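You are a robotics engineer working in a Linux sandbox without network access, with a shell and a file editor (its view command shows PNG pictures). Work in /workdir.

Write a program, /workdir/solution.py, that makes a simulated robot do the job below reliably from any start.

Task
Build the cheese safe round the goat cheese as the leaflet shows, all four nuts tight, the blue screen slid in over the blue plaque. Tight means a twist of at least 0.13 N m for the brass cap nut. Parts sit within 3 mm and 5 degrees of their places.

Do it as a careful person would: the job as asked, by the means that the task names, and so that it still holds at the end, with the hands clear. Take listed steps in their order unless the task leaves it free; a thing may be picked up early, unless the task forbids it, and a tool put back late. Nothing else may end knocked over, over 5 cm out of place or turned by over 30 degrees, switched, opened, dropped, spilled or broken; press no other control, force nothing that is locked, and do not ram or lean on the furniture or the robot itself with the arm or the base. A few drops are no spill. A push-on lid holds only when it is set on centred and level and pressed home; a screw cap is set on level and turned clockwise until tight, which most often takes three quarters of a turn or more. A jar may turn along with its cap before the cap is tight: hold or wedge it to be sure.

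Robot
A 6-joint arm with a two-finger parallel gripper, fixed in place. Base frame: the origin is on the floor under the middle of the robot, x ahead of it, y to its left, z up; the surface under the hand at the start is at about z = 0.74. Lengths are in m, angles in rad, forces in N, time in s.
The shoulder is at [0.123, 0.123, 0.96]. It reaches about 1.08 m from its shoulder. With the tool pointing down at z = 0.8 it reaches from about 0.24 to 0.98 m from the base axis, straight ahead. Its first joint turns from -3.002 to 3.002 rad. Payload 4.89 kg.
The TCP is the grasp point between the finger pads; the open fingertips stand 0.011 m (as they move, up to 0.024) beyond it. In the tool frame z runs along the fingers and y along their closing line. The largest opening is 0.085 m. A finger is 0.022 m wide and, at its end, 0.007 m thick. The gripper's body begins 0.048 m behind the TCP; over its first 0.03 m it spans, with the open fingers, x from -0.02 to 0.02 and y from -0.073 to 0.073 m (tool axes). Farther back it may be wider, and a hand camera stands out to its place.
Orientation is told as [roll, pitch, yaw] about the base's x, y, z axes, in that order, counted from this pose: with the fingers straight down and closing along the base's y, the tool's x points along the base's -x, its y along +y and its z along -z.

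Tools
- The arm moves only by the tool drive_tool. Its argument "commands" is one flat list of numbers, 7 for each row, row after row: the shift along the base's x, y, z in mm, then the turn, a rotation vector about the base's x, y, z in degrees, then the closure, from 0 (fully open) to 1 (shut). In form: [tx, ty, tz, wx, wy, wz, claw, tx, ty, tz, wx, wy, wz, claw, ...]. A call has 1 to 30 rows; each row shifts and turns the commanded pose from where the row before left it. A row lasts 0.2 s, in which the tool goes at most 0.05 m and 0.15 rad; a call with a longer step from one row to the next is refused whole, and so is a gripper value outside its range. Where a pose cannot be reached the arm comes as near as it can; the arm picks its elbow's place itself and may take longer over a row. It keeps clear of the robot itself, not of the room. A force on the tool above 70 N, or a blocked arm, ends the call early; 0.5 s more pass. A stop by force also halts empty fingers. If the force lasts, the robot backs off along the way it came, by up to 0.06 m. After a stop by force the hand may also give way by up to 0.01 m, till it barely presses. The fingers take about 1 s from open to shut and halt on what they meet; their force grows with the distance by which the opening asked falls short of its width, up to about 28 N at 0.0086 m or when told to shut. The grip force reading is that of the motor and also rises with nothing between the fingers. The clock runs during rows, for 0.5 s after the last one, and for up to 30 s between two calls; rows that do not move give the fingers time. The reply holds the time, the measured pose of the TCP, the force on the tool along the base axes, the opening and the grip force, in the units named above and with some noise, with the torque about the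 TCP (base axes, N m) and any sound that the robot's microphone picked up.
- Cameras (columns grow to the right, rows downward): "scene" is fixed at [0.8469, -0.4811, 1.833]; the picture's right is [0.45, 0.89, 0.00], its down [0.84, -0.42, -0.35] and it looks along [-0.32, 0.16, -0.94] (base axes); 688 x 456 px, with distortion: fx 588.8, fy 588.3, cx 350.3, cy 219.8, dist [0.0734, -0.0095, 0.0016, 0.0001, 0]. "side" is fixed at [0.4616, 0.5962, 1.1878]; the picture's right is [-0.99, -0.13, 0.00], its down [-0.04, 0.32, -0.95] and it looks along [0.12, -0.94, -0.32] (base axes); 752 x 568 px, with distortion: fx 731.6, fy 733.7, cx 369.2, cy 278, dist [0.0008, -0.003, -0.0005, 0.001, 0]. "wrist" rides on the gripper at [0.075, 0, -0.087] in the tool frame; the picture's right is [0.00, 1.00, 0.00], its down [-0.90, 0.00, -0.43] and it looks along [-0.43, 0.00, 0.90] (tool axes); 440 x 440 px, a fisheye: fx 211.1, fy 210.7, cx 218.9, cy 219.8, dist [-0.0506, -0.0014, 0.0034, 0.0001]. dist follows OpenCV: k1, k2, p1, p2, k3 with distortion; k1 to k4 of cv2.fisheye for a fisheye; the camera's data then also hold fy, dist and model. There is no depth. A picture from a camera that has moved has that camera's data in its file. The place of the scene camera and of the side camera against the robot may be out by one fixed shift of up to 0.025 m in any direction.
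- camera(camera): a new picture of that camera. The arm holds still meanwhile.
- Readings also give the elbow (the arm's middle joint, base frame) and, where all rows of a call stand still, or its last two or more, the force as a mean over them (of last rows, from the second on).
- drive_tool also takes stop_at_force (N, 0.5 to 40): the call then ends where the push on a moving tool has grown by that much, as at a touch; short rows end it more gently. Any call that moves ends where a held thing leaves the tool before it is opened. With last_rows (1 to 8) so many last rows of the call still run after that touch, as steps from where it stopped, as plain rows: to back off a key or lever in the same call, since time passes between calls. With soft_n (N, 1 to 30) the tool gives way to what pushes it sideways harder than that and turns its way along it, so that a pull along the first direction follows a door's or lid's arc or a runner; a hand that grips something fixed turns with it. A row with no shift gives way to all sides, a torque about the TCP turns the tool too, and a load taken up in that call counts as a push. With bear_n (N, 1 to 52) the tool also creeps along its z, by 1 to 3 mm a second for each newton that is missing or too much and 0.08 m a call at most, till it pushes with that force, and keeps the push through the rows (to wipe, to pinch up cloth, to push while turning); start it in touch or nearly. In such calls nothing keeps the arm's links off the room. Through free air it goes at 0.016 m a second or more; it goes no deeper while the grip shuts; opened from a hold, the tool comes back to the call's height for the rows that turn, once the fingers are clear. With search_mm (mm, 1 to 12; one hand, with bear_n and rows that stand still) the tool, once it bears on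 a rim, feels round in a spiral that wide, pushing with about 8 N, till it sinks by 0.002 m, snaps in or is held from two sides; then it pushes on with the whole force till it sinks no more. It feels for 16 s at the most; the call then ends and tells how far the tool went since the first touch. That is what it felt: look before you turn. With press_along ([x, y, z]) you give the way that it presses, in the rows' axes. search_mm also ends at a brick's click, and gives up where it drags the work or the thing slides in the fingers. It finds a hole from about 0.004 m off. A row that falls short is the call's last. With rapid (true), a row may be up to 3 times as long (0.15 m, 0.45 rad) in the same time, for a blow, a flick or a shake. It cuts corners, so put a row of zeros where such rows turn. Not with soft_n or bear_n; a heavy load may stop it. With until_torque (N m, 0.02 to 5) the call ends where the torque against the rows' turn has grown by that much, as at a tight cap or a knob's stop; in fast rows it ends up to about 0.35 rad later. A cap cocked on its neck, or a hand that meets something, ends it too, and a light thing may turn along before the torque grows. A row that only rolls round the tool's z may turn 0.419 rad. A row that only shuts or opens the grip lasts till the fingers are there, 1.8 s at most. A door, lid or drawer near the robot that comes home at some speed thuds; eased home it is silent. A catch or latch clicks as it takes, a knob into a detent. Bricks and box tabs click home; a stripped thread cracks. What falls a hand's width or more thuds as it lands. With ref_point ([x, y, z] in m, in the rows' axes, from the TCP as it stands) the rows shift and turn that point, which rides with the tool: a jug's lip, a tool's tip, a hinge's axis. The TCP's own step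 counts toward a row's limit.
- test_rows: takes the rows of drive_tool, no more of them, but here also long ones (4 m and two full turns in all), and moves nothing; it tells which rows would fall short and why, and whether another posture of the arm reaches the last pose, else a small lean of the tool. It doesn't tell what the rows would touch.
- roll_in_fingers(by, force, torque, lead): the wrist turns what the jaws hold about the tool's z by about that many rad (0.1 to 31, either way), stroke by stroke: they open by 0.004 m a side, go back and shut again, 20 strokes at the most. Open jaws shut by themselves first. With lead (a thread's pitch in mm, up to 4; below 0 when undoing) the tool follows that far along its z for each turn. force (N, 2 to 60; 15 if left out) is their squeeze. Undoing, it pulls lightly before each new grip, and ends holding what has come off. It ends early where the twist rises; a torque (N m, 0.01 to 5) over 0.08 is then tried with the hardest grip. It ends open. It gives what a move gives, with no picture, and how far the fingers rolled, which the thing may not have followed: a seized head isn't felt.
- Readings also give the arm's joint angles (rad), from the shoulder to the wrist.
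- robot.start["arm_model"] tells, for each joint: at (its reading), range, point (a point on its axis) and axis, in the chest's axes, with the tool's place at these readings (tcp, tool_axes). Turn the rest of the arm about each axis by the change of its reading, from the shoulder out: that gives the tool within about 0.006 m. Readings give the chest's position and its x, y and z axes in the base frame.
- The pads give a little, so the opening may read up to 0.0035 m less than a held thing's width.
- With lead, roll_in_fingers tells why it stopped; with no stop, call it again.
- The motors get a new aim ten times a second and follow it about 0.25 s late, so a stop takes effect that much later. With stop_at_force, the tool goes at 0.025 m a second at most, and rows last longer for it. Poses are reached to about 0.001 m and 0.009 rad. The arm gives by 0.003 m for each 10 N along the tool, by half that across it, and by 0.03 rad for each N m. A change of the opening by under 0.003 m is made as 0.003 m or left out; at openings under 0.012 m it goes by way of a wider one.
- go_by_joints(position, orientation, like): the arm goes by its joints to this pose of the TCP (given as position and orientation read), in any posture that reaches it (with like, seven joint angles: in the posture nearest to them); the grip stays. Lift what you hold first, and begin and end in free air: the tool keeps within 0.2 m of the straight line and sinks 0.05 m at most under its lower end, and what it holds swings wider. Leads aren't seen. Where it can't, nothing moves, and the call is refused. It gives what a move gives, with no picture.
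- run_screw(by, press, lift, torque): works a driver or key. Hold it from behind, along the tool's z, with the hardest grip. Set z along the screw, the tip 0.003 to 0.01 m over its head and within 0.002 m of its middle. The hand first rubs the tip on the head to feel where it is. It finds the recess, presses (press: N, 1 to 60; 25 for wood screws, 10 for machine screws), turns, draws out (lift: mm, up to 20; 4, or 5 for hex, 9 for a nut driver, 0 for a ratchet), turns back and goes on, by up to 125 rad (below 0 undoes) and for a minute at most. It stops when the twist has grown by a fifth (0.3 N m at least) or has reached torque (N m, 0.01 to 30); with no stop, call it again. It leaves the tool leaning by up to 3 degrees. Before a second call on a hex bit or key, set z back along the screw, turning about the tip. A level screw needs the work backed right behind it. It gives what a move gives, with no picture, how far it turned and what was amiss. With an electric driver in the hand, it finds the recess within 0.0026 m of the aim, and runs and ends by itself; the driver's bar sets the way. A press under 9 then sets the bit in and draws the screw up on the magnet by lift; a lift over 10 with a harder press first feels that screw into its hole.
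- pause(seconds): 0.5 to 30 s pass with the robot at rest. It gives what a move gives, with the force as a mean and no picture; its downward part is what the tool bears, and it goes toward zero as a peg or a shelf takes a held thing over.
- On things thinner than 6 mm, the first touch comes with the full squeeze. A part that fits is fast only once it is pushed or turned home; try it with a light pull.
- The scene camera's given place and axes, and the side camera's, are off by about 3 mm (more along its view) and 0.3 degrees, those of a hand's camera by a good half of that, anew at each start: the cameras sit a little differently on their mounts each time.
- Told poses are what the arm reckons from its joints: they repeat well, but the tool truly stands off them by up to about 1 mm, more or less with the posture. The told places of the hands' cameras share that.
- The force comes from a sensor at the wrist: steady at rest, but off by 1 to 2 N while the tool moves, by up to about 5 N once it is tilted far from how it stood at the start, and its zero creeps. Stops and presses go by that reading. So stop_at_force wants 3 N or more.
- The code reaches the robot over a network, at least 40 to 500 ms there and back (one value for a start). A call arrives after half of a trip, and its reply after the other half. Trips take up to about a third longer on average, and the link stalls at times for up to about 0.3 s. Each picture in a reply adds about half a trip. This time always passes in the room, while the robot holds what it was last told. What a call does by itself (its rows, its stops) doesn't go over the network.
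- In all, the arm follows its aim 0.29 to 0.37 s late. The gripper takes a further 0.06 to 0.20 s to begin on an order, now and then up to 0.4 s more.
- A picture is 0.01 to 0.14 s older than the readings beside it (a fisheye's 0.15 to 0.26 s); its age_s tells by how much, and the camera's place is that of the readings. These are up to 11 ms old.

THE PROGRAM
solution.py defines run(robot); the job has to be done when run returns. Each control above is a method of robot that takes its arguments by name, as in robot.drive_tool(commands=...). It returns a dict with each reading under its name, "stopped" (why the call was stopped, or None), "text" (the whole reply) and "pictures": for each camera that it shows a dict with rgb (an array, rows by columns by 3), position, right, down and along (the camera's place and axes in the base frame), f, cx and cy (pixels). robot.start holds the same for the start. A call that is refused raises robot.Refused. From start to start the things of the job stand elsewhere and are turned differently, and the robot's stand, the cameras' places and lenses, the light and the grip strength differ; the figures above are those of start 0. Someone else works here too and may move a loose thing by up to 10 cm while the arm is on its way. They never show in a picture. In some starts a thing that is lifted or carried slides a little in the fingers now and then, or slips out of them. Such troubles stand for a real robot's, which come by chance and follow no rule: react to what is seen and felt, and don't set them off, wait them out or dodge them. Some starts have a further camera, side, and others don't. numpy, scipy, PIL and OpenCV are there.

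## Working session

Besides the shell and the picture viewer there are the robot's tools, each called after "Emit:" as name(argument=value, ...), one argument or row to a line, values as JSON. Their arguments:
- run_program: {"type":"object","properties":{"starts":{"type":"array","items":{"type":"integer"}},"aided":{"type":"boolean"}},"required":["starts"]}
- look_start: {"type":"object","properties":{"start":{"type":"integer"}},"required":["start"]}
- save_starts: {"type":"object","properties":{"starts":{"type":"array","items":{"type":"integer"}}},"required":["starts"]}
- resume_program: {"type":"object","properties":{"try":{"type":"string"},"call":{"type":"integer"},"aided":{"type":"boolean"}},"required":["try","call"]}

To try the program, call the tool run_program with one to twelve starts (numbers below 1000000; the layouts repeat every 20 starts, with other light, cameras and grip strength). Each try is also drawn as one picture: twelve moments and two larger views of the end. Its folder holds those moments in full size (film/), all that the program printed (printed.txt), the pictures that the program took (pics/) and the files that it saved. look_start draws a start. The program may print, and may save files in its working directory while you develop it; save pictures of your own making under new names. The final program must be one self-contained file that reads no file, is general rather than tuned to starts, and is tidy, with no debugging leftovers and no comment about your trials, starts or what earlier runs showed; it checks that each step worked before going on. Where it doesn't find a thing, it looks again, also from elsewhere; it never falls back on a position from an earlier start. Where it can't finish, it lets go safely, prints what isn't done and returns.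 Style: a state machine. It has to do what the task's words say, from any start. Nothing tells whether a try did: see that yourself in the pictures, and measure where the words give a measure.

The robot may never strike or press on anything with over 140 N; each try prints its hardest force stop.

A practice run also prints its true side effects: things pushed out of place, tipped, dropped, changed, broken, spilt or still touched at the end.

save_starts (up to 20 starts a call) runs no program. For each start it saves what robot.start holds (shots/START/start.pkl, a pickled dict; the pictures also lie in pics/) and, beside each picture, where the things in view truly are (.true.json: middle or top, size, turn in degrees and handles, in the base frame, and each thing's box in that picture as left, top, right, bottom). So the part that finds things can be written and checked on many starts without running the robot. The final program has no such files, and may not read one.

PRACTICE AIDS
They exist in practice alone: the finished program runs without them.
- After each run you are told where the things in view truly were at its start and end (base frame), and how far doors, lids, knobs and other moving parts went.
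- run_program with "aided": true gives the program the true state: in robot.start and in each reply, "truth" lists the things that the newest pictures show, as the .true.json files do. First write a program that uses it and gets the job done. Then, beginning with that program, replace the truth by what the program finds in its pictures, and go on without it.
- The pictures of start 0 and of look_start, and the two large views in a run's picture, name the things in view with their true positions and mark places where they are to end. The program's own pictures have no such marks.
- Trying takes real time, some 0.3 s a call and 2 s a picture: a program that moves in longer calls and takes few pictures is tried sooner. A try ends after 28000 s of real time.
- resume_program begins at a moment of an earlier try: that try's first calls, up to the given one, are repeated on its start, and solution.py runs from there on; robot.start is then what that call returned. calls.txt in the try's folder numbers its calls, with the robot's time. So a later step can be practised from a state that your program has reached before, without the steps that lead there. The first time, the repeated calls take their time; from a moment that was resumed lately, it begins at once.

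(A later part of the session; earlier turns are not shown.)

```bash
cd /workdir && cat src/30_vision.py src/40_detect.py
```

```text
# ---------------------------------------------------------------- pictures

CONTRASTS = {
    'dark': (-0.33, -0.33, -0.33),
    'wood': (1.0, 0.0, -1.0),
    'straw': (-0.5, 1.0, -0.5),
    'brass': (0.6, 0.4, -1.0),
    'blue': (-1.0, 0.0, 1.0),
    'any': (0.0, 0.0, 0.0),
}


def within(values, low, high, soft):
    return np.clip(0.5 + np.minimum(values - low, high - values) / soft, 0, 1)


# Surfaces by brightness (the table's is 1) and the logarithms of red over green and green over blue.
SURFACES = {
    'light': lambda light, a, b: light,
    'table': lambda light, a, b: within(a, -0.05, 0.045, 0.03) * within(b, -0.06, 0.04, 0.03) * within(light, 0.45, 9, 0.1),
    'straw': lambda light, a, b: within(a, 0.03, 0.17, 0.04) * within(b, 0.31, 0.56, 0.06) * within(light, 0.5, 9, 0.1),
    'wood': lambda light, a, b: within(a, 0.09, 0.5, 0.05) * within(b - a, -0.06, 0.26, 0.08) * within(b, 0.14, 9, 0.06),
    'oak': lambda light, a, b: within(a, 0.185, 0.5, 0.05) * within(b - a, -0.03, 0.26, 0.08) * within(light, 0.25, 9, 0.1),
    'pine': lambda light, a, b: within(a, 0.09, 0.21, 0.04) * within(b - a, 0.01, 0.2, 0.06) * within(light, 0.55, 9, 0.15),
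    'brass': lambda light, a, b: within(a, 0.05, 0.4, 0.05) * within(b - a, 0.4, 9, 0.16) * within(light, 0.25, 9, 0.1),
    'blue': lambda light, a, b: within(a + b, -9, -0.22, 0.15) * within(light, 0.08, 9, 0.04),
    'dark': lambda light, a, b: within(light, -9, 0.45, 0.15),
    'rind': lambda light, a, b: within(a, -0.01, 0.07, 0.03) * within(b, 0.035, 0.16, 0.03) * within(light, 0.6, 9, 0.1),
    'print': lambda light, a, b: np.maximum(within(a + b, 0.12, 9, 0.08), within(light, -9, 0.5, 0.1)),
}


def camera_of(picture):
    axes = np.array([picture['right'], picture['down'], picture['along']], float).T
    return pose(picture['position'], Rotation.from_matrix(axes).as_rotvec())


class View:
    """A picture with its camera. A hand picture also knows the tool's pose and the fingers' opening."""

    def __init__(self, picture, tool=None, opening=None, mount=MOUNT, white=None):
        self.lens = np.array([picture['f'], picture.get('fy', picture['f'])])
        self.middle = np.array([picture['cx'], picture['cy']])
        self.dist = np.zeros(5)
        self.dist[:len(picture.get('dist', ()))] = picture.get('dist', ())
        self.fisheye = picture.get('model') == 'fisheye'
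        self.tool, self.maps = tool, {}
        self.camera = camera_of(picture) if tool is None else tool @ mount
        self.screens = [] if tool is None else [(gripper_shape(opening), tool)]
        raw = np.asarray(picture['rgb'], np.float32)
        self.white, brightness = table_white(raw, white)
        self.rgb = raw / (self.white * brightness).astype(np.float32)
        self.size = np.array(raw.shape[1::-1])

    @property
    def eye(self):
        return self.camera[:3, 3]

    def pixels(self, local):
        """The pixels of points given in the camera's frame."""
        k = self.dist
        if self.fisheye:
            radius = np.hypot(local[..., 0], local[..., 1]) + 1e-12
            angle = np.arctan2(radius, local[..., 2])
            square = np.minimum(angle, 1.6) ** 2
            gain = angle / radius * (1 + square * (k[0] + square * (k[1] + square * (k[2] + square * k[3]))))
            return local[..., :2] * gain[..., None] * self.lens + self.middle
        x, y = (np.clip(local[..., i] / np.maximum(local[..., 2], 1e-6), -1.5, 1.5) for i in (0, 1))
        square = x * x + y * y
        gain = 1 + square * (k[0] + square * (k[1] + square * k[4]))
        flat = np.stack([x * gain + 2 * k[2] * x * y + k[3] * (square + 2 * x * x),
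                         y * gain + 2 * k[3] * x * y + k[2] * (square + 2 * y * y)], axis=-1)
        return flat * self.lens + self.middle

    def project(self, points):
        return self.pixels(carry(inverse(self.camera), points))

    def framed(self, pixels, margin=4):
        if self.fisheye:
            return np.linalg.norm(pixels - (self.size - 1) / 2, axis=-1) < self.size[0] / 2 - margin
        return np.all((pixels > margin) & (pixels < self.size - 1 - margin), axis=-1)

    def sees(self, points, others=(), grow=1.5 * MM):
        """Which points lie in the picture and are hidden neither by the hand nor by these (shape, pose)."""
        flat = np.reshape(points, (-1, 3))
        seen = self.framed(self.project(flat))
        for shape, where in self.screens + list(others):
            back = inverse(where)
            eye, local = carry(back, self.eye), carry(back, flat[seen])
            hidden = np.zeros(len(local), bool)
            for solid in shape.solids:
                hidden |= solid.hides(eye, local, grow)
            seen[np.flatnonzero(seen)[hidden]] = False
        return seen.reshape(np.shape(points)[:-1])

    def colours(self, points):
        return sample(self.rgb, self.project(points))

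    def clear(self):
        """The pixels that show the room, not the hand or what it holds."""
        grid = np.dstack(np.meshgrid(np.arange(self.size[0]), np.arange(self.size[1])))
        mask = self.framed(grid).astype(np.uint8)
        shares = np.linspace(0, 1, 7)[:, None, None]
        for shape, where in self.screens:
            for solid in shape.solids:
                points = solid.ends[:, 0] * shares + solid.ends[:, 1] * (1 - shares)
                pixels = self.project(carry(where, points.reshape(-1, 3)))
                cv2.fillConvexPoly(mask, cv2.convexHull(pixels.astype(np.int32)), 0)
        return cv2.erode(mask, np.ones((7, 7), np.uint8)).astype(np.float32)

    def creases(self):
        """For four directions, how near each pixel is to an edge across that direction; 0 on the hand."""
        smooth = cv2.GaussianBlur(np.log(self.rgb + 0.08), (0, 0), 0.8)
        down, right = np.gradient(smooth, axis=(0, 1))
        slopes = [np.linalg.norm(right * np.cos(angle) + down * np.sin(angle), axis=2) for angle in np.arange(4) * np.pi / 4]
        return [cv2.GaussianBlur((np.tanh(slope / 0.1) - 0.35).astype(np.float32) * self.clear, (0, 0), 1.0) for slope in slopes]

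    def map_of(self, kind):
        """For each pixel, how much it looks like this kind of surface, from 0 to 1."""
        if kind not in self.maps:
            red, green, blue = np.moveaxis(cv2.GaussianBlur(self.rgb, (0, 0), 0.7) + 0.02, 2, 0)
            self.maps[kind] = SURFACES[kind]((red + green + blue) / 3, np.log(red / green), np.log(green / blue))
        return self.maps[kind]


def sample(image, pixels, how=cv2.INTER_LINEAR):
    flat = np.reshape(pixels, (-1, 2)).astype(np.float32)
    count = len(flat)
    grid = np.pad(flat, ((0, 1024 - count % 1024), (0, 0))).reshape(-1, 1024, 2)
    values = cv2.remap(image, grid[..., 0], grid[..., 1], how, borderMode=cv2.BORDER_REPLICATE)
    return values.reshape((-1,) + image.shape[2:])[:count].reshape(np.shape(pixels)[:-1] + image.shape[2:])


def table_white(raw, white=None):
    """The colour cast and the brightness of the pale table top in a picture."""
    pixels = cv2.blur(raw, (5, 5))[::3, ::3].reshape(-1, 3) + 1.0
    shade = pixels / (1.0 if white is None else white)
    pale = (shade.max(axis=1) - shade.min(axis=1) < 0.2 * shade.max(axis=1)) & (shade.mean(axis=1) > 70)
    if pale.sum() < 50:
        return (np.ones(3) if white is None else white), 170.0
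    pixels = pixels[pale]
    bright = pixels[pixels.mean(axis=1) >= np.percentile(pixels.mean(axis=1), 50)]
    if white is None:
        white = np.median(bright / bright.mean(axis=1, keepdims=True), axis=0)
    return white, np.median(bright.mean(axis=1))


# ---------------------------------------------------------------- fitting shapes to edges

class Edges:
    """Points along the edges of a shape that a view should show, in the shape's frame."""

    def __init__(self, view, shape, where, others=(), spacing=2.5, hidden_too=False):
        self.view = view
        eye = carry(inverse(where), view.eye)
        lines = [(a, b, contrast, np.cross(UP, b - a), False) for a, b, contrast in shape.marks if eye[2] > a[2]]
        for solid in shape.solids if shape.contrast else ():
            middle = solid.points.mean(axis=0)
            for a, b in solid.outline(eye):
                across = np.cross(b - a, a - eye)
                lines.append((a, b, shape.contrast, across * np.sign(across @ (middle - a)), True))
        rows = []
        for a, b, contrast, inward, is_outline in lines:
            length = np.linalg.norm(np.diff(view.project(carry(where, [a, b])), axis=0))
            count = int(np.clip(length / spacing + 0.5, 1, 60))
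            trim = min(0.4, 1.5 / max(length, 1e-6)) if count > 2 else 0.0
            for share in trim + (1 - 2 * trim) * (np.arange(count) + 0.5) / count:
                rows.append([*(a + share * (b - a)), *unit(b - a), *unit(inward), *CONTRASTS[contrast], is_outline])
        rows = np.array(rows).reshape(-1, 13)
        points, inward, is_outline = rows[:, :3], rows[:, 6:9], rows[:, 12:] > 0
        keep = view.sees(carry(where, points), others) | hidden_too
        outside = points - inward * 0.3 * MM
        probe = np.where(is_outline, eye + 3 * (outside - eye), points + UP * 0.3 * MM)
        for solid in shape.solids:
            keep &= ~solid.hides(eye, probe)
        rows = rows[keep]
        self.points, self.along, self.inward, self.contrast = rows[:, :3], rows[:, 3:6], rows[:, 6:9], rows[:, 9:12]

    def lay(self, local):
        """The points' pixels and inward normals, with the shape at this pose in the camera's frame."""
        stack = np.array([self.points, self.points + self.along * 1e-4, self.points + self.inward * 1e-4])
        pixels, ahead, within = self.view.pixels(carry(local, stack))
        normals = unit((ahead - pixels)[:, ::-1] * (-1, 1))
        return pixels, normals * np.sign(np.sum(normals * (within - pixels), axis=1, keepdims=True))

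    def steps(self, pixels, normals, offsets):
        """How strongly the picture steps the expected way at these offsets along the normals."""
        sideways = np.array([-1.0, 0.0, 1.0])[:, None, None, None] * (normals[:, ::-1] * (-1, 1))[:, None]
        places = pixels[:, None] + offsets[:, None] * normals[:, None] + sideways
        half = 0.75 * normals[:, None]
        change = (sample(self.view.rgb, places + half, cv2.INTER_CUBIC)
                  - sample(self.view.rgb, places - half, cv2.INTER_CUBIC)).mean(axis=0)
        signed = np.einsum('noc,nc->no', change, self.contrast)
        return np.where(self.contrast.any(axis=1)[:, None], signed, np.linalg.norm(change, axis=2) * 0.6)

    def match(self, local, reach):
        """The nearest strong edge to each point: its pixel, the normal and a weight."""
        pixels, normals = self.lay(local)
        offsets = np.arange(-reach - 0.5, reach + 0.75, 0.5)
        steps = self.steps(pixels, normals, offsets)
        inner = steps[:, 1:-1]
        peaks = (inner >= steps[:, :-2]) & (inner > steps[:, 2:])
        ranking = np.where(peaks, inner, 0) * np.exp(-0.5 * (offsets[1:-1] / reach) ** 2)
        best, rows = ranking.argmax(axis=1) + 1, np.arange(len(pixels))
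        before, top, after = steps[rows, best - 1], steps[rows, best], steps[rows, best + 1]
        fine = np.clip(0.5 * (before - after) / np.minimum(before - 2 * top + after, -1e-6), -0.5, 0.5)
        weights = np.clip((top - 0.015) / 0.05, 0, 1) * (ranking.max(axis=1) > 0)
        return pixels + (offsets[best] + 0.5 * fine)[:, None] * normals, normals, weights

    def score(self, local):
        """The mean evidence for the edges with the shape at this pose."""
        pixels, normals = self.lay(local)
        steps = self.steps(pixels, normals, np.array([-1.0, 0.0, 1.0])).max(axis=1)
        return np.mean(np.clip(steps / 0.12, -0.3, 1))


def adjust(edge_sets, locals_of, spreads, reaches=(5, 3, 2, 1.5), start=None):
    """Fits parameters to edges.

    locals_of(values) gives each set's pose in its camera's frame; the values are drawn to zero as
    far as their spreads allow. Returns the values and the share of edge points that were met.
    """
    spreads = np.asarray(spreads, float)
    values = np.zeros(len(spreads)) if start is None else np.array(start, float)
    if sum(len(edges.points) for edges in edge_sets) < 6:
        return values, 0.0
    for reach in reaches:
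        matches = [edges.match(local, reach) if len(edges.points) else None
                   for edges, local in zip(edge_sets, locals_of(values))]
        weights = np.concatenate([match[2] for match in matches if match])

        def misses(trial):
            return np.concatenate([np.sum((edges.view.pixels(carry(local, edges.points)) - match[0]) * match[1], axis=1)
                                   for edges, local, match in zip(edge_sets, locals_of(trial), matches) if match])

        errors = misses(values)
        slopes = np.array([(misses(values + step) - errors) / 1e-5 for step in np.eye(len(values)) * 1e-5]).T
        change = np.zeros(len(values))
        for scale in (0.6 * reach, 0.4 * reach, 0.3 * reach, 0.3 * reach):
            trust = weights / (1 + ((errors + slopes @ change) / scale) ** 2) ** 2
            change = -np.linalg.solve(slopes.T @ (slopes * trust[:, None]) + np.diag(spreads ** -2),
                                      slopes.T @ (errors * trust) + values * spreads ** -2)
        values = values + change
    return values, np.mean((weights > 0.2) & (np.abs(misses(values)) < 1.0))


ON_TABLE = (20 * MM, 20 * MM, 1e-6, 1e-6, 1e-6, 0.3)


def fit(views, shape, where, spreads=ON_TABLE, others=(), reaches=(5, 3, 2)):
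    """Refines a pose by shifts along and turns about its own axes. Returns it with the share of edges met."""
    values = None

    def moved(trial):
        return where @ pose(trial[:3], trial[3:])

    for stage in (reaches, (1.5, 1.5)):
        now = where if values is None else moved(values)
        edge_sets = [Edges(view, shape, now, others) for view in views]
        values, share = adjust(edge_sets, lambda trial: [inverse(view.camera) @ moved(trial) for view in views],
                               spreads, stage, values)
    return moved(values), share


def calibrate(views, base):
    """The hand camera's pose on the tool and the base's pose, from views of it with the hand turned different ways."""
    def poses_of(values):
        return MOUNT @ pose(values[:3], values[3:6]), base @ level(*values[6:])

    spreads = [2 * MM] * 3 + [0.003] * 3 + [0.02, 0.02, 1.5 * MM, 0.2]
    values = np.zeros(len(spreads))
    for reaches in ((6, 4, 3), (2, 1.5, 1.5)):
        mount, where = poses_of(values)
        for view in views:
            view.camera = view.tool @ mount
        values, share = adjust([Edges(view, BASE, where) for view in views],
                               lambda trial: [inverse(view.tool @ poses_of(trial)[0]) @ poses_of(trial)[1] for view in views],
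                               spreads, reaches, values)
    return *poses_of(values), share


STILL = (0.3 * MM, 0.2 * MM, 0.5 * MM, 0.002, 0.002, 0.002)
LOOSE = (3 * MM, 0.3 * MM, 5 * MM, 0.02, 0.05, 0.005)


def fit_held(view, shape, held):
    """A held thing's pose in the tool's frame, given where it was last, and whether it has slid since."""
    still, evidence = settle_held(view, shape, held, STILL)
    moved, better = search_held(view, shape, held)
    return (moved, True) if better > evidence + 0.1 else (still, False)


def slid(held, values):
    return pose(values[:3], values[3:]) @ held


def settle_held(view, shape, held, spreads):
    """Refines a held thing's pose in the tool's frame. Returns it with the evidence for its edges."""
    local = inverse(view.camera) @ view.tool
    edges = Edges(view, shape, view.tool @ held)
    if len(edges.points) < 6:
        return held, 0.0
    values, _ = adjust([edges], lambda trial: [local @ slid(held, trial)], spreads, (2.5, 1.5, 1.5))
    return slid(held, values), edges.score(local @ slid(held, values))


def search_held(view, shape, held):
    """Where a held thing has slid to. Returns its pose in the tool's frame with the evidence for its edges."""
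    local = inverse(view.camera) @ view.tool
    edges = Edges(view, shape, view.tool @ held, spacing=4, hidden_too=True)
    normals = edges.lay(local @ held)[1]
    directions = np.round(np.arctan2(normals[:, 1], normals[:, 0]) / (np.pi / 4)).astype(int) % 4
    points = carry(held, edges.points)

    def scores(trials):
        moved = np.einsum('tij,pj->tpi', Rotation.from_rotvec(trials[:, 3:]).as_matrix(), points) + trials[:, None, :3]
        pixels = view.pixels(carry(local, moved))
        return sum(sample(view.creases[k], pixels[:, directions == k]).sum(axis=1) for k in np.unique(directions))

    random = np.random.default_rng(0)
    spreads = np.array([5 * MM, 0.2 * MM, 0, 0.02, 0.08, 0.003])
    trials = random.normal(size=(5000, 6)) * spreads
    trials[:, 2] = random.uniform(-8 * MM, 32 * MM, len(trials))
    spreads[2] = 6 * MM
    for shrink in (0.25, 0.12, 0.06):
        best = trials[np.argsort(-scores(trials))[:60]]
        trials = np.vstack([best, np.repeat(best, 25, axis=0) + random.normal(size=(1500, 6)) * spreads * shrink])
    best = trials[np.argsort(-scores(trials))[[0, 5, 20]]]
    return max((settle_held(view, shape, slid(held, values), LOOSE) for values in best), key=lambda pair: pair[1])


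# ---------------------------------------------------------------- finding things

def surface(views, kind, points):
    """How much these points look like a kind of surface, from -1 to 1, and 0 where no view shows them."""
    total, weight = 0.0, 0.01
    for view in views:
        pixels = view.project(points)
        steepness = np.clip(unit(view.eye - points)[..., 2], 0, 1)
        trust = sample(view.clear, pixels) * view.framed(pixels) * steepness ** 4
        total = total + trust * (2 * sample(view.map_of(kind), pixels) - 1)
        weight = weight + trust
    return (total / weight).astype(np.float32)


def plan_grid(centre, half, step, z):
    offsets = np.arange(-round(half / step), round(half / step) + 1) * step
    xs, ys = np.meshgrid(centre[0] + offsets, centre[1] + offsets, indexing='ij')
    return np.dstack([xs, ys, np.full_like(xs, z)])


def peaks(scores, least, spacing):
    """The indices of the local maxima above a level, best first."""
    found = np.argwhere((scores == ndimage.maximum_filter(scores, 2 * spacing + 1)) & (scores > least))
    kept = []
    for index in sorted(map(tuple, found), key=lambda index: -scores[index]):
        if all(np.hypot(index[0] - i, index[1] - j) > spacing for i, j in kept):
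            kept.append(index)
    return kept


def spots(xs, ys):
    return np.array(list(itertools.product(xs, ys)), float)


def ring(radius, count=12):
    return np.array([radius * heading(angle)[:2] for angle in np.arange(count) * 2 * np.pi / count])


def frame(half, count=4):
    side = spots(np.linspace(-half, half, count + 1)[:-1], [-half])
    return np.vstack([side @ level(0, 0, 0, k * QUARTER)[:2, :2].T for k in range(4)])


def search(views, probes, centre, half, floor, step, yaws=(0.0,), least=0.5):
    """Slides and turns a pattern over the table. Returns (score, pose) pairs, best first.

    A probe is (kind of surface, height in mm, spots in mm, weight); a negative weight asks for anything else.
    """
    margin = int(max(np.linalg.norm(probe[2], axis=1).max() for probe in probes) * MM / step) + 2
    size = 2 * round(half / step) + 1
    maps = [surface(views, kind, plan_grid(centre, (size // 2 + margin) * step, step, floor + z * MM))
            for kind, z, _, _ in probes]
    best, best_yaw = np.full((size, size), -9.0, np.float32), np.zeros((size, size))
    for yaw in yaws:
        scores = np.zeros((size, size), np.float32)
        for values, (_, _, places, weight) in zip(maps, probes):
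            cells = np.round(places @ level(0, 0, 0, yaw)[:2, :2].T * MM / step).astype(int) + margin
            scores += sum(values[i:i + size, j:j + size] for i, j in cells) * np.float32(weight / len(cells))
        best_yaw[scores > best] = yaw
        best = np.maximum(best, scores)
    best = cv2.GaussianBlur(best, (0, 0), 0.7) / sum(abs(probe[3]) for probe in probes)
    grid = plan_grid(centre, size // 2 * step, step, floor)
    return [(best[index], level(*grid[index], best_yaw[index])) for index in peaks(best, least, int(0.014 / step) + 1)]


def turns(degrees, period=360):
    return np.arange(0, period, degrees) * DEG


def nearest_view(views, where):
    """The view that looks most steeply down on a place that it shows."""
    point = where[:3, 3] + UP * 0.02
    return max(views, key=lambda view: unit(view.eye - point)[2] + view.sees(point[None])[0])


def find_base(views, centre, half, floor):
    """The base's pose, to within a quarter turn."""
    probes = [('straw', 19, frame(43), 2), ('straw', 19, frame(58), -1), ('oak', 18, frame(60), 1),
              ('oak', 18, frame(97, 6), 1), ('oak', 8, frame(116, 6), -0.5)]
    for _, where in search(views, probes, centre, half, floor, 5 * MM, turns(5, 90), 0.45)[:1]:
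        where, share = fit([nearest_view(views, where)], BASE, where, reaches=(7, 5, 3, 2))
        if share > 0.5:
            return where
    return None


def find_roof(views, centre, half, floor):
    probes = [('pine', 8, frame(96, 6), 2), ('pine', 8, frame(58), 1), ('pine', 8, frame(110, 6), -1)]
    for _, where in search(views, probes, centre, half, floor, 5 * MM, turns(4, 90), 0.45)[:1]:
        view = nearest_view(views, where)
        where, _ = fit([view], Shape(ROOF.solids[:1], 'wood'), where, reaches=(8, 5, 3, 2))
        slot = np.array([(x, -PITCH, 8) for x in range(-60, 61, 10)]) * MM
        sides = [where @ level(0, 0, 0, k * QUARTER) for k in range(4)]
        marks = [surface(views, 'pine', carry(side, slot)).mean() for side in sides]
        where, share = fit([view], ROOF, sides[np.argmin(marks)], reaches=(3, 2))
        if share > 0.5 and np.sort(marks)[1] - min(marks) > 0.4:
            return where
    return None


def rack_slot(rack, slot):
    return rack @ level(0, RACK_SLOTS[slot] * MM, 5 * MM)


def find_rack(views, centre, half, floor, filled):
    """The rack's pose; filled tells which slots hold a screen, the last one being the blue screen's."""
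    rails = range(-60, 61, 15)
    probes = [('dark', 32, np.vstack([frame(70), frame(40)]), 2), ('dark', 16, frame(92), -1)]
    if any(filled[:3]):
        probes.append(('pine', 124, spots(rails, [y for y, full in zip(RACK_SLOTS[:3], filled) if full]), 1.5))
    if filled[3]:
        probes += [('blue', 121, spots(rails, RACK_SLOTS[3:]), 1), ('blue', 155, spots((-15, 0, 15), RACK_SLOTS[3:]), 0.5)]
    for _, where in search(views, probes, centre, half, floor, 5 * MM, turns(6), 0.1)[:1]:
        yaws = yaw_of(where) + np.arange(-8, 9) * DEG
        for _, where in search(views, probes, where[:3, 3], 0.014, floor, 2 * MM, yaws, 0.3)[:1]:
            return where
    return None


def find_leaflet(views, centre, half, floor):
    probes = []
    for up, drawn, blank, weight in ((45, (-118, -101, -84, 80, 103, 126), (-180, -155, -45, 25, 45, 160, 185), 2),
                                     (125, (-155, -52, 52), (-103, 103, 135, 165), 1),
                                     (205, (-155, -52, 25, 52, 80, 155), (-108,), 0.5)):
        y, z = -94 + up * np.cos(55 * DEG), up * np.sin(55 * DEG)
        probes += [('print', z, spots(drawn, (y - 7, y + 7)), weight), ('table', z, spots(blank, (y - 7, y + 7)), weight)]
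    yaws = bearing(centre) - QUARTER + np.arange(-48, 49, 4) * DEG
    found = search(views, probes, centre, half, floor, 8 * MM, yaws, 0.55)
    return found[0][1] if found else None


def distinct(poses, spacing):
    """The poses without those that lie close to an earlier one."""
    kept = []
    for where in poses:
        if all(apart(where, other) > spacing for other in kept):
            kept.append(where)
    return kept


def find_nuts(views, centre, half, floor):
    probes = [('brass', 12, np.vstack([ring(3, 6), [(0, 0)]]), 2), ('brass', 12, ring(20), -1)]
    found = [(unit(view.eye - where[:3, 3])[2], where) for view in views
             for _, where in search([view], probes, centre, half, floor, 2.5 * MM, least=0.3)[:8]]
    return distinct([where for _, where in sorted(found, key=lambda pair: -pair[0])], 0.017)


def find_cheese(views, centre, half, floor, ground='table'):
    probes = [('rind', 32, np.vstack([ring(10, 6), ring(20)]), 2), (ground, 10, ring(40, 16), 1)]
    for _, where in search(views, probes, centre, half, floor, 3 * MM, least=0.45)[:1]:
        return where
    return None


def find_bores(view, centre, half, floor):
    """Dark dots in oak at the height of a standing post's top."""
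    step = 1.25 * MM
    grid = plan_grid(centre, half, step, floor + 124 * MM)
    pixels = view.project(grid)
    light, oak = sample(view.map_of('light'), pixels), sample(view.map_of('oak'), pixels)
    radius = np.hypot(*np.mgrid[-8:9, -8:9]) * step
    core, rim = (zone.astype(np.float32) / zone.sum() for zone in (radius < 2.1 * MM, (radius > 6 * MM) & (radius < 9.5 * MM)))
    darkest_rim = cv2.erode(light, (rim > 0).astype(np.uint8))
    scores = (1 - cv2.filter2D(light, -1, core) / np.maximum(darkest_rim, 0.05)) * cv2.filter2D(oak, -1, rim) ** 2
    scores *= sample(view.clear, pixels) * view.framed(pixels) * (unit(view.eye - grid)[..., 2] > 0.55)
    return [level(*grid[index][:2], floor) for index in peaks(scores, 0.1, 12)[:16]]


def groove_turn(views, where):
    """Turns a post's pose so that the grooves face its x and y. Returns it and how clear that is."""
    marks = []
    for side in (where @ level(0, 0, 0, k * QUARTER) for k in range(4)):
        groove = carry(side, np.array([(x, y, 124) for x in (12, 13.5) for y in (-2, 0, 2)]) * MM)
        beside = carry(side, np.array([(12.5, -8.5, 124), (12.5, 8.5, 124), (8, 0, 124)]) * MM)
        marks.append(np.mean([np.linalg.norm(np.log(view.colours(groove) + 0.05) - np.log(view.colours(beside) + 0.05).mean(axis=0),
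                                             axis=1).mean() for view in views]))
    pairs = [min(marks[k], marks[(k + 1) % 4]) - max(marks[(k + 2) % 4], marks[(k + 3) % 4]) for k in range(4)]
    return where @ level(0, 0, 0, np.argmax(pairs) * QUARTER), max(pairs)


def fit_post(view, where):
    """A standing post's pose from its bore's place. Returns it, the share of edges met and how clear its grooves are."""
    options = [where @ level(0, 0, 0, yaw) for yaw in turns(6, 90)]
    top = Shape(POST_BODY, None, rectangle(0, 0, 15, 15, 124, 'any'))
    sets = [Edges(view, top, option) for option in options]
    scores = [edges.score(inverse(view.camera) @ option) if len(edges.points) > 5 else -1 for edges, option in zip(sets, options)]
    where, _ = fit([view], POST_BLANK, options[np.argmax(scores)], reaches=(3, 2))
    where, clarity = groove_turn([view], where)
    where, share = fit([view], POST, where, reaches=(2,))
    return where, share, clarity


def find_posts(views, centre, half, floor):
    """The poses of the standing posts."""
    body = np.array([(x, y, z) for x, y in ring(7, 4) for z in (25, 50, 75, 100, 122)]) * MM
    found = []
    for where in [bore for view in views for bore in find_bores(view, centre, half, floor)]:
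        points = carry(where, body)
        showing = [view for view in views if view.sees(points).all()]
        if not showing or any(apart(where, other) < 0.02 for other in found):
            continue
        if min(sample(view.map_of('wood'), view.project(points)).mean() for view in showing) > 0.7:
            where, share, _ = fit_post(nearest_view(showing, where), where)
            if share > 0.55:
                found.append(where)
    return found


def plaque_mark(view, side, others):
    """How much cooler in colour the middle of the base's -y side is than its ends, or None if that is hidden."""
    warmths = []
    for xs in (range(-28, 29, 4), [*range(-72, -47, 4), *range(48, 73, 4)]):
        face = carry(side, np.array([(x, -104.5, z) for x in xs for z in (8, 11)]) * MM)
        seen = view.sees(face, others)
        if seen.mean() < 0.3:
            return None
        colours = view.colours(face[seen]) + 0.02
        warmths.append(np.log(colours[:, 0] / colours[:, 2]).mean())
    return warmths[1] - warmths[0]
```

```bash
cd /workdir && cat src/50_arm.py src/60_kinds.py
```

```text
# ---------------------------------------------------------------- the arm

AXIS = np.array([0.06, 0.0])
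SHOULDER_HEIGHT, ARM_LENGTH, WRIST_OFFSET, WRIST_LINK, TOOL_LENGTH = 0.96, 0.817, 0.1335, 0.1, 0.242
TWIST_LIMIT = 2.9


def swing_at(place):
    """The first joint's angle with the wrist over this place."""
    offset = place[:2] - AXIS
    return bearing(offset) - np.arcsin(WRIST_OFFSET / max(np.linalg.norm(offset), 0.2))


def wrist_of(tool):
    return tool[:3, 3] - TOOL_LENGTH * tool[:3, 2]


def twist_of(tool):
    """The last joint's angle."""
    side = heading(swing_at(wrist_of(tool)) + QUARTER)
    return np.arctan2(side @ tool[:3, 0], side @ tool[:3, 1])


def lean_of(tool):
    """The turn, in its own axes, by which a tool leans from pointing down."""
    return turn_of(inverse(tool_down(tool[:3, 3], yaw_of(tool))) @ tool)


def stretch_of(tool):
    """The share of its length to which the arm is stretched."""
    wrist = wrist_of(tool)
    side = heading(swing_at(wrist) + QUARTER)
    joint = wrist - WRIST_OFFSET * side - WRIST_LINK * unit(np.cross(tool[:3, 2], side))
    return np.linalg.norm(joint - (*AXIS, SHOULDER_HEIGHT)) / ARM_LENGTH


def attainable(tool):
    return abs(twist_of(tool)) < TWIST_LIMIT and 0.27 < stretch_of(tool) < 0.985


def within_reach(tool):
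    """The pose, leaning outward as far as the arm needs to get there."""
    axis = heading(bearing(tool[:2, 3] - AXIS) - QUARTER)
    leaning = tool.copy()
    for angle in np.arange(0, 45, 0.5) * DEG:
        leaning[:3, :3] = pose(turn=axis * angle)[:3, :3] @ tool[:3, :3]
        if stretch_of(leaning) < 0.985:
            break
    return leaning


def between(start, goal, share):
    """A pose on the straight way between two poses."""
    change = inverse(start) @ goal
    return start @ pose(share * change[:3, 3], share * turn_of(change))


def swung(start, goal, share):
    """A pose on an arc round the arm's axis that keeps the last joint within its range."""
    def terms(tool):
        offset = tool[:2, 3] - AXIS
        twist = twist_of(tool)
        slip = wrap(swing_at(tool[:3, 3]) - yaw_of(tool) - twist)
        return np.array([np.linalg.norm(offset), bearing(offset), tool[2, 3], twist + slip, *lean_of(tool)])

    radius, angle, z, twist, *lean = terms(start) * (1 - share) + terms(goal) * share
    place = np.array([*AXIS, z]) + radius * heading(angle)
    return tool_down(place, swing_at(place) - twist) @ pose(turn=lean)


def way(path, start, goal, step, eased=True):
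    """Poses along a path, at most a step apart, that start and end gently."""
    coarse = [path(start, goal, share) for share in np.linspace(0, 1, 9)]
    changes = [inverse(a) @ b for a, b in zip(coarse, coarse[1:])]
    length = 8 * max(max(np.linalg.norm(change[:3, 3]) / step, np.linalg.norm(turn_of(change)) / 0.135) for change in changes)
    count = int(length) + 1
    speeds = np.array([0.3, 0.7] + [1.0] * (count - 1) + [0.7, 0.3] if eased and count > 1 else [1.0] * count)
    return [path(start, goal, share) for share in np.cumsum(speeds) / speeds.sum()]


class Arm:
    """Moves the tool through poses and keeps the newest readings."""

    def __init__(self, robot):
        self.robot, self.reading = robot, robot.start
        self.aim, self.closure = self.told, 0.0

    @property
    def told(self):
        turn = Rotation.from_euler('xyz', self.reading['orientation']).as_rotvec()
        return pose(self.reading['position'], turn) @ DOWN

    @property
    def opening(self):
        return self.reading['gripper_width']

    def drive(self, poses, **options):
        """Goes through these poses, one a row. Tells whether nothing stopped the arm."""
        for first in range(0, len(poses), 30):
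            stations = [self.aim] + poses[first:first + 30]
            rows = [[*((b - a)[:3, 3] / MM), *(turn_of(b @ inverse(a)) / DEG), self.closure] for a, b in zip(stations, stations[1:])]
            self.reading = self.robot.drive_tool(commands=np.round(rows, 4).ravel().tolist(), **options)
            self.aim = stations[-1]
            if self.reading['stopped']:
                self.aim = self.stopping_place(stations) if "row's line" in self.reading['stopped'] else self.told
                return False
        self.resync()
        return True

    def resync(self):
        """Rows are relative, so the commanded pose is only known through where the tool comes to rest."""
        change = inverse(self.aim) @ self.told
        far = np.linalg.norm(change[:3, 3]) > 1.5 * MM or np.linalg.norm(turn_of(change)) > 0.01
        self.aim = between(self.aim, self.told, 1.0 if far else 0.3)

    def stopping_place(self, stations):
        """The commanded pose after a touch, which lies on the rows' line as far along as the tool got."""
        start, end = stations[0], stations[-1]
        line = (end - start)[:3, 3]
        return between(start, end, (self.told - start)[:3, 3] @ line / max(line @ line, 1e-12))

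    def move(self, goal, step=0.04):
        return self.drive(way(between, self.aim, goal, step))

    def creep(self, goal, force, step=2 * MM):
        """Goes slowly and stops at a touch. Tells whether the goal was reached without one."""
        return self.drive(way(between, self.aim, goal, step, eased=False), stop_at_force=force)

    def settle(self, goal, tip):
        """Corrects the pose in small steps, so that a point given in the tool's frame comes to lie as at the goal."""
        for attempt in range(5):
            told = self.told
            turn, miss = turn_of(goal @ inverse(told)), carry(goal, tip) - carry(told, tip)
            if attempt < 2 and np.abs(turn).max() > 0.0055:
                self.drive([goal @ inverse(told) @ self.aim] * 2)
            elif np.abs(miss[:2]).max() > 0.55 * MM or abs(miss[2]) > 1.5 * MM:
                self.drive([shifted(self.aim, miss)] * 2)
            else:
                break

    def feel_in(self, width):
        """Bears down and feels round in a spiral, this many mm wide, for a way in."""
        self.drive([self.aim], bear_n=7, search_mm=width, press_along=[0, 0, -1])
        self.aim = self.told

    def route(self, goal, height):
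        """Poses that rise to a height, swing over the goal and sink to it."""
        above_start, above_goal = (shifted(where, UP * max(height - where[2, 3], 0)) for where in (self.aim, goal))
        poses = []
        for path, start, end in ((between, self.aim, above_start), (swung, above_start, above_goal), (between, above_goal, goal)):
            if not np.allclose(start, end, atol=1e-4):
                poses += way(lambda *ends: within_reach(path(*ends)), start, end, 0.044)
        return poses or [goal]

    def set_opening(self, opening):
        self.closure = float(np.interp(opening / MM, (0, 8.4, 17.1, 25.2, 42.3, 64.4, 85), (1, 0.9, 0.8, 0.7, 0.5, 0.25, 0)))

    def grip(self, opening):
        self.set_opening(opening)
        self.drive([self.aim] * 3)


class HandCamera:
    """Takes pictures and places them in the frame of the arm's own readings."""

    def __init__(self, arm):
        self.arm, self.mount, self.white, self.errors = arm, MOUNT, None, []

    def shoot(self):
        picture = self.arm.robot.camera(camera='wrist')['pictures']['wrist']
        tool, told = camera_of(picture) @ inverse(MOUNT), self.arm.told
        self.errors.append([*(tool - told)[:3, 3], *turn_of(tool @ inverse(told))])
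        return picture, self.arm.opening

    def develop(self, picture, opening):
        error = np.mean(self.errors, axis=0)
        given = camera_of(picture) @ inverse(MOUNT)
        tool = pose(turn=-error[3:]) @ given
        tool[:3, 3] = given[:3, 3] - error[:3]
        view = View(picture, tool, opening, self.mount, self.white)
        self.white = view.white
        return view

    def look(self):
        return self.develop(*self.shoot())


# ---------------------------------------------------------------- the kinds of parts

LEANS = (0, -12, 12, -24, 24)
ROUND = tuple(turns(15))


class Part:
    """A kind of part: how it is found, held and put in. Lengths are in mm."""

    symmetry = (0.0,)  # turns that leave it looking the same
    squeeze = 0        # the opening asked while it is held
    offsets = (0,)     # places along its x at which it may be gripped
    sides = (0.0,)     # turns of the hand about it

    def holds(self):
        """Pairs of a cost and the tool's pose in the part's frame, cheapest first."""
        pad = fingertip(self.width * MM) - self.bite / 2 * MM
        options = [(abs(lean) / 6 + abs(x) / 15,
                    tool_down((x * MM, 0, (self.tips + self.bite / 2 + abs(lean) / 8) * MM), side)
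                    @ pose(turn=(0, lean * DEG, 0)) @ pose((0, 0, -pad)))
                   for lean, x, side in itertools.product(LEANS, self.offsets, self.sides)]
        return sorted(options, key=lambda option: option[0])

    def refine(self, view, where, others):
        """Its exact pose from a close view, or None if it is not there."""
        spreads = ON_TABLE[:5] + (1e-6 if self.symmetry is ROUND else 0.1,)
        where, share = fit([view], self.shape, where, spreads, others, (4, 3, 2))
        return where if share > 0.55 else None


class Post(Part):
    name, shape = 'post', POST
    seen_held = Shape(POST_BODY, 'any', POST.marks)
    width, wide, tips, bite = 30, 48, 91, 33
    sides = tuple(turns(90))
    entry = 140
    seats = [level(i * PITCH * MM, j * PITCH * MM, 14 * MM, k * QUARTER) for k, (i, j) in enumerate(CORNERS)]

    def find(self, views, centre, half, floor):
        return find_posts(views, centre, half, floor)

    def refine(self, view, where, others):
        where, share, clarity = fit_post(view, where)
        return where if share > 0.6 else None


class Cheese(Part):
    name, shape = 'cheese', CHEESE
    seen_held = Shape(CHEESE.solids, 'blue')
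    width, wide, tips, bite = 53, 80, 6, 22
    symmetry, squeeze = ROUND, 49.5
    entry = 0
    seats = [level(0, 0, 18 * MM)]

    def find(self, views, centre, half, floor):
        return [where for where in [find_cheese(views, centre, half, floor)] if where is not None]

    def refine(self, view, where, others):
        return find_cheese([view], where[:3, 3], 0.02, where[2, 3])


class FlyScreen(Part):
    name, shape = 'fly screen', FLY_SCREEN
    seen_held = Shape([PANE], 'any', rectangle(0, 0, 68.5, 3, 119, 'any'))
    width, wide, tips, bite = 6, 19, 95, 24
    symmetry, offsets = (0.0, np.pi), (-12, -44)
    entry = 120
    seats = [level(0, 0, 0, k * QUARTER) @ level(0, -PITCH * MM, 18 * MM) for k in (1, 2, 3)]

    def find(self, views, centre, half, floor):
        return []

    def refine(self, view, where, others):
        where, share = fit([view], self.shape, where, (3 * MM, 3 * MM, 1e-6, 1e-6, 1e-6, 0.03), others, (3, 2))
        return where if share > 0.7 else None


class Roof(Part):
    name, shape = 'roof', ROOF
    seen_held = Shape(ROOF.solids[:1], 'any', ROOF_SLOT + [edge for i, j in CORNERS for edge in circle(i * PITCH, j * PITCH, 3.5, 8, 'dark')])
    width, wide, tips, bite = 18, 45, 12, 22
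    sides = (0.0, np.pi)
    entry = 16
    seats = [level(0, 0, 138 * MM)]

    def find(self, views, centre, half, floor):
        return [where for where in [find_roof(views, centre, half, floor)] if where is not None]


class Nut(Part):
    name, shape = 'nut', NUT
    seen_held = NUT
    width, wide, tips, bite = 18, 36, 3.5, 14
    symmetry = ROUND
    entry = 8
    seats = [level(i * PITCH * MM, j * PITCH * MM, 146 * MM) for i, j in CORNERS]

    def find(self, views, centre, half, floor):
        return find_nuts(views, centre, half, floor)


class BlueScreen(FlyScreen):
    name, shape = 'blue screen', BLUE_SCREEN
    seen_held = Shape([PANE, TAB], 'blue', BLUE_SCREEN.marks)
    tips, bite = 133, 25
    offsets = (-8,)
    entry = 128
    seats = [level(0, -PITCH * MM, 18 * MM)]


POSTS, CHEESES, FLY_SCREENS, ROOFS, NUTS, BLUE_SCREENS = ORDER = Post(), Cheese(), FlyScreen(), Roof(), Nut(), BlueScreen()
```

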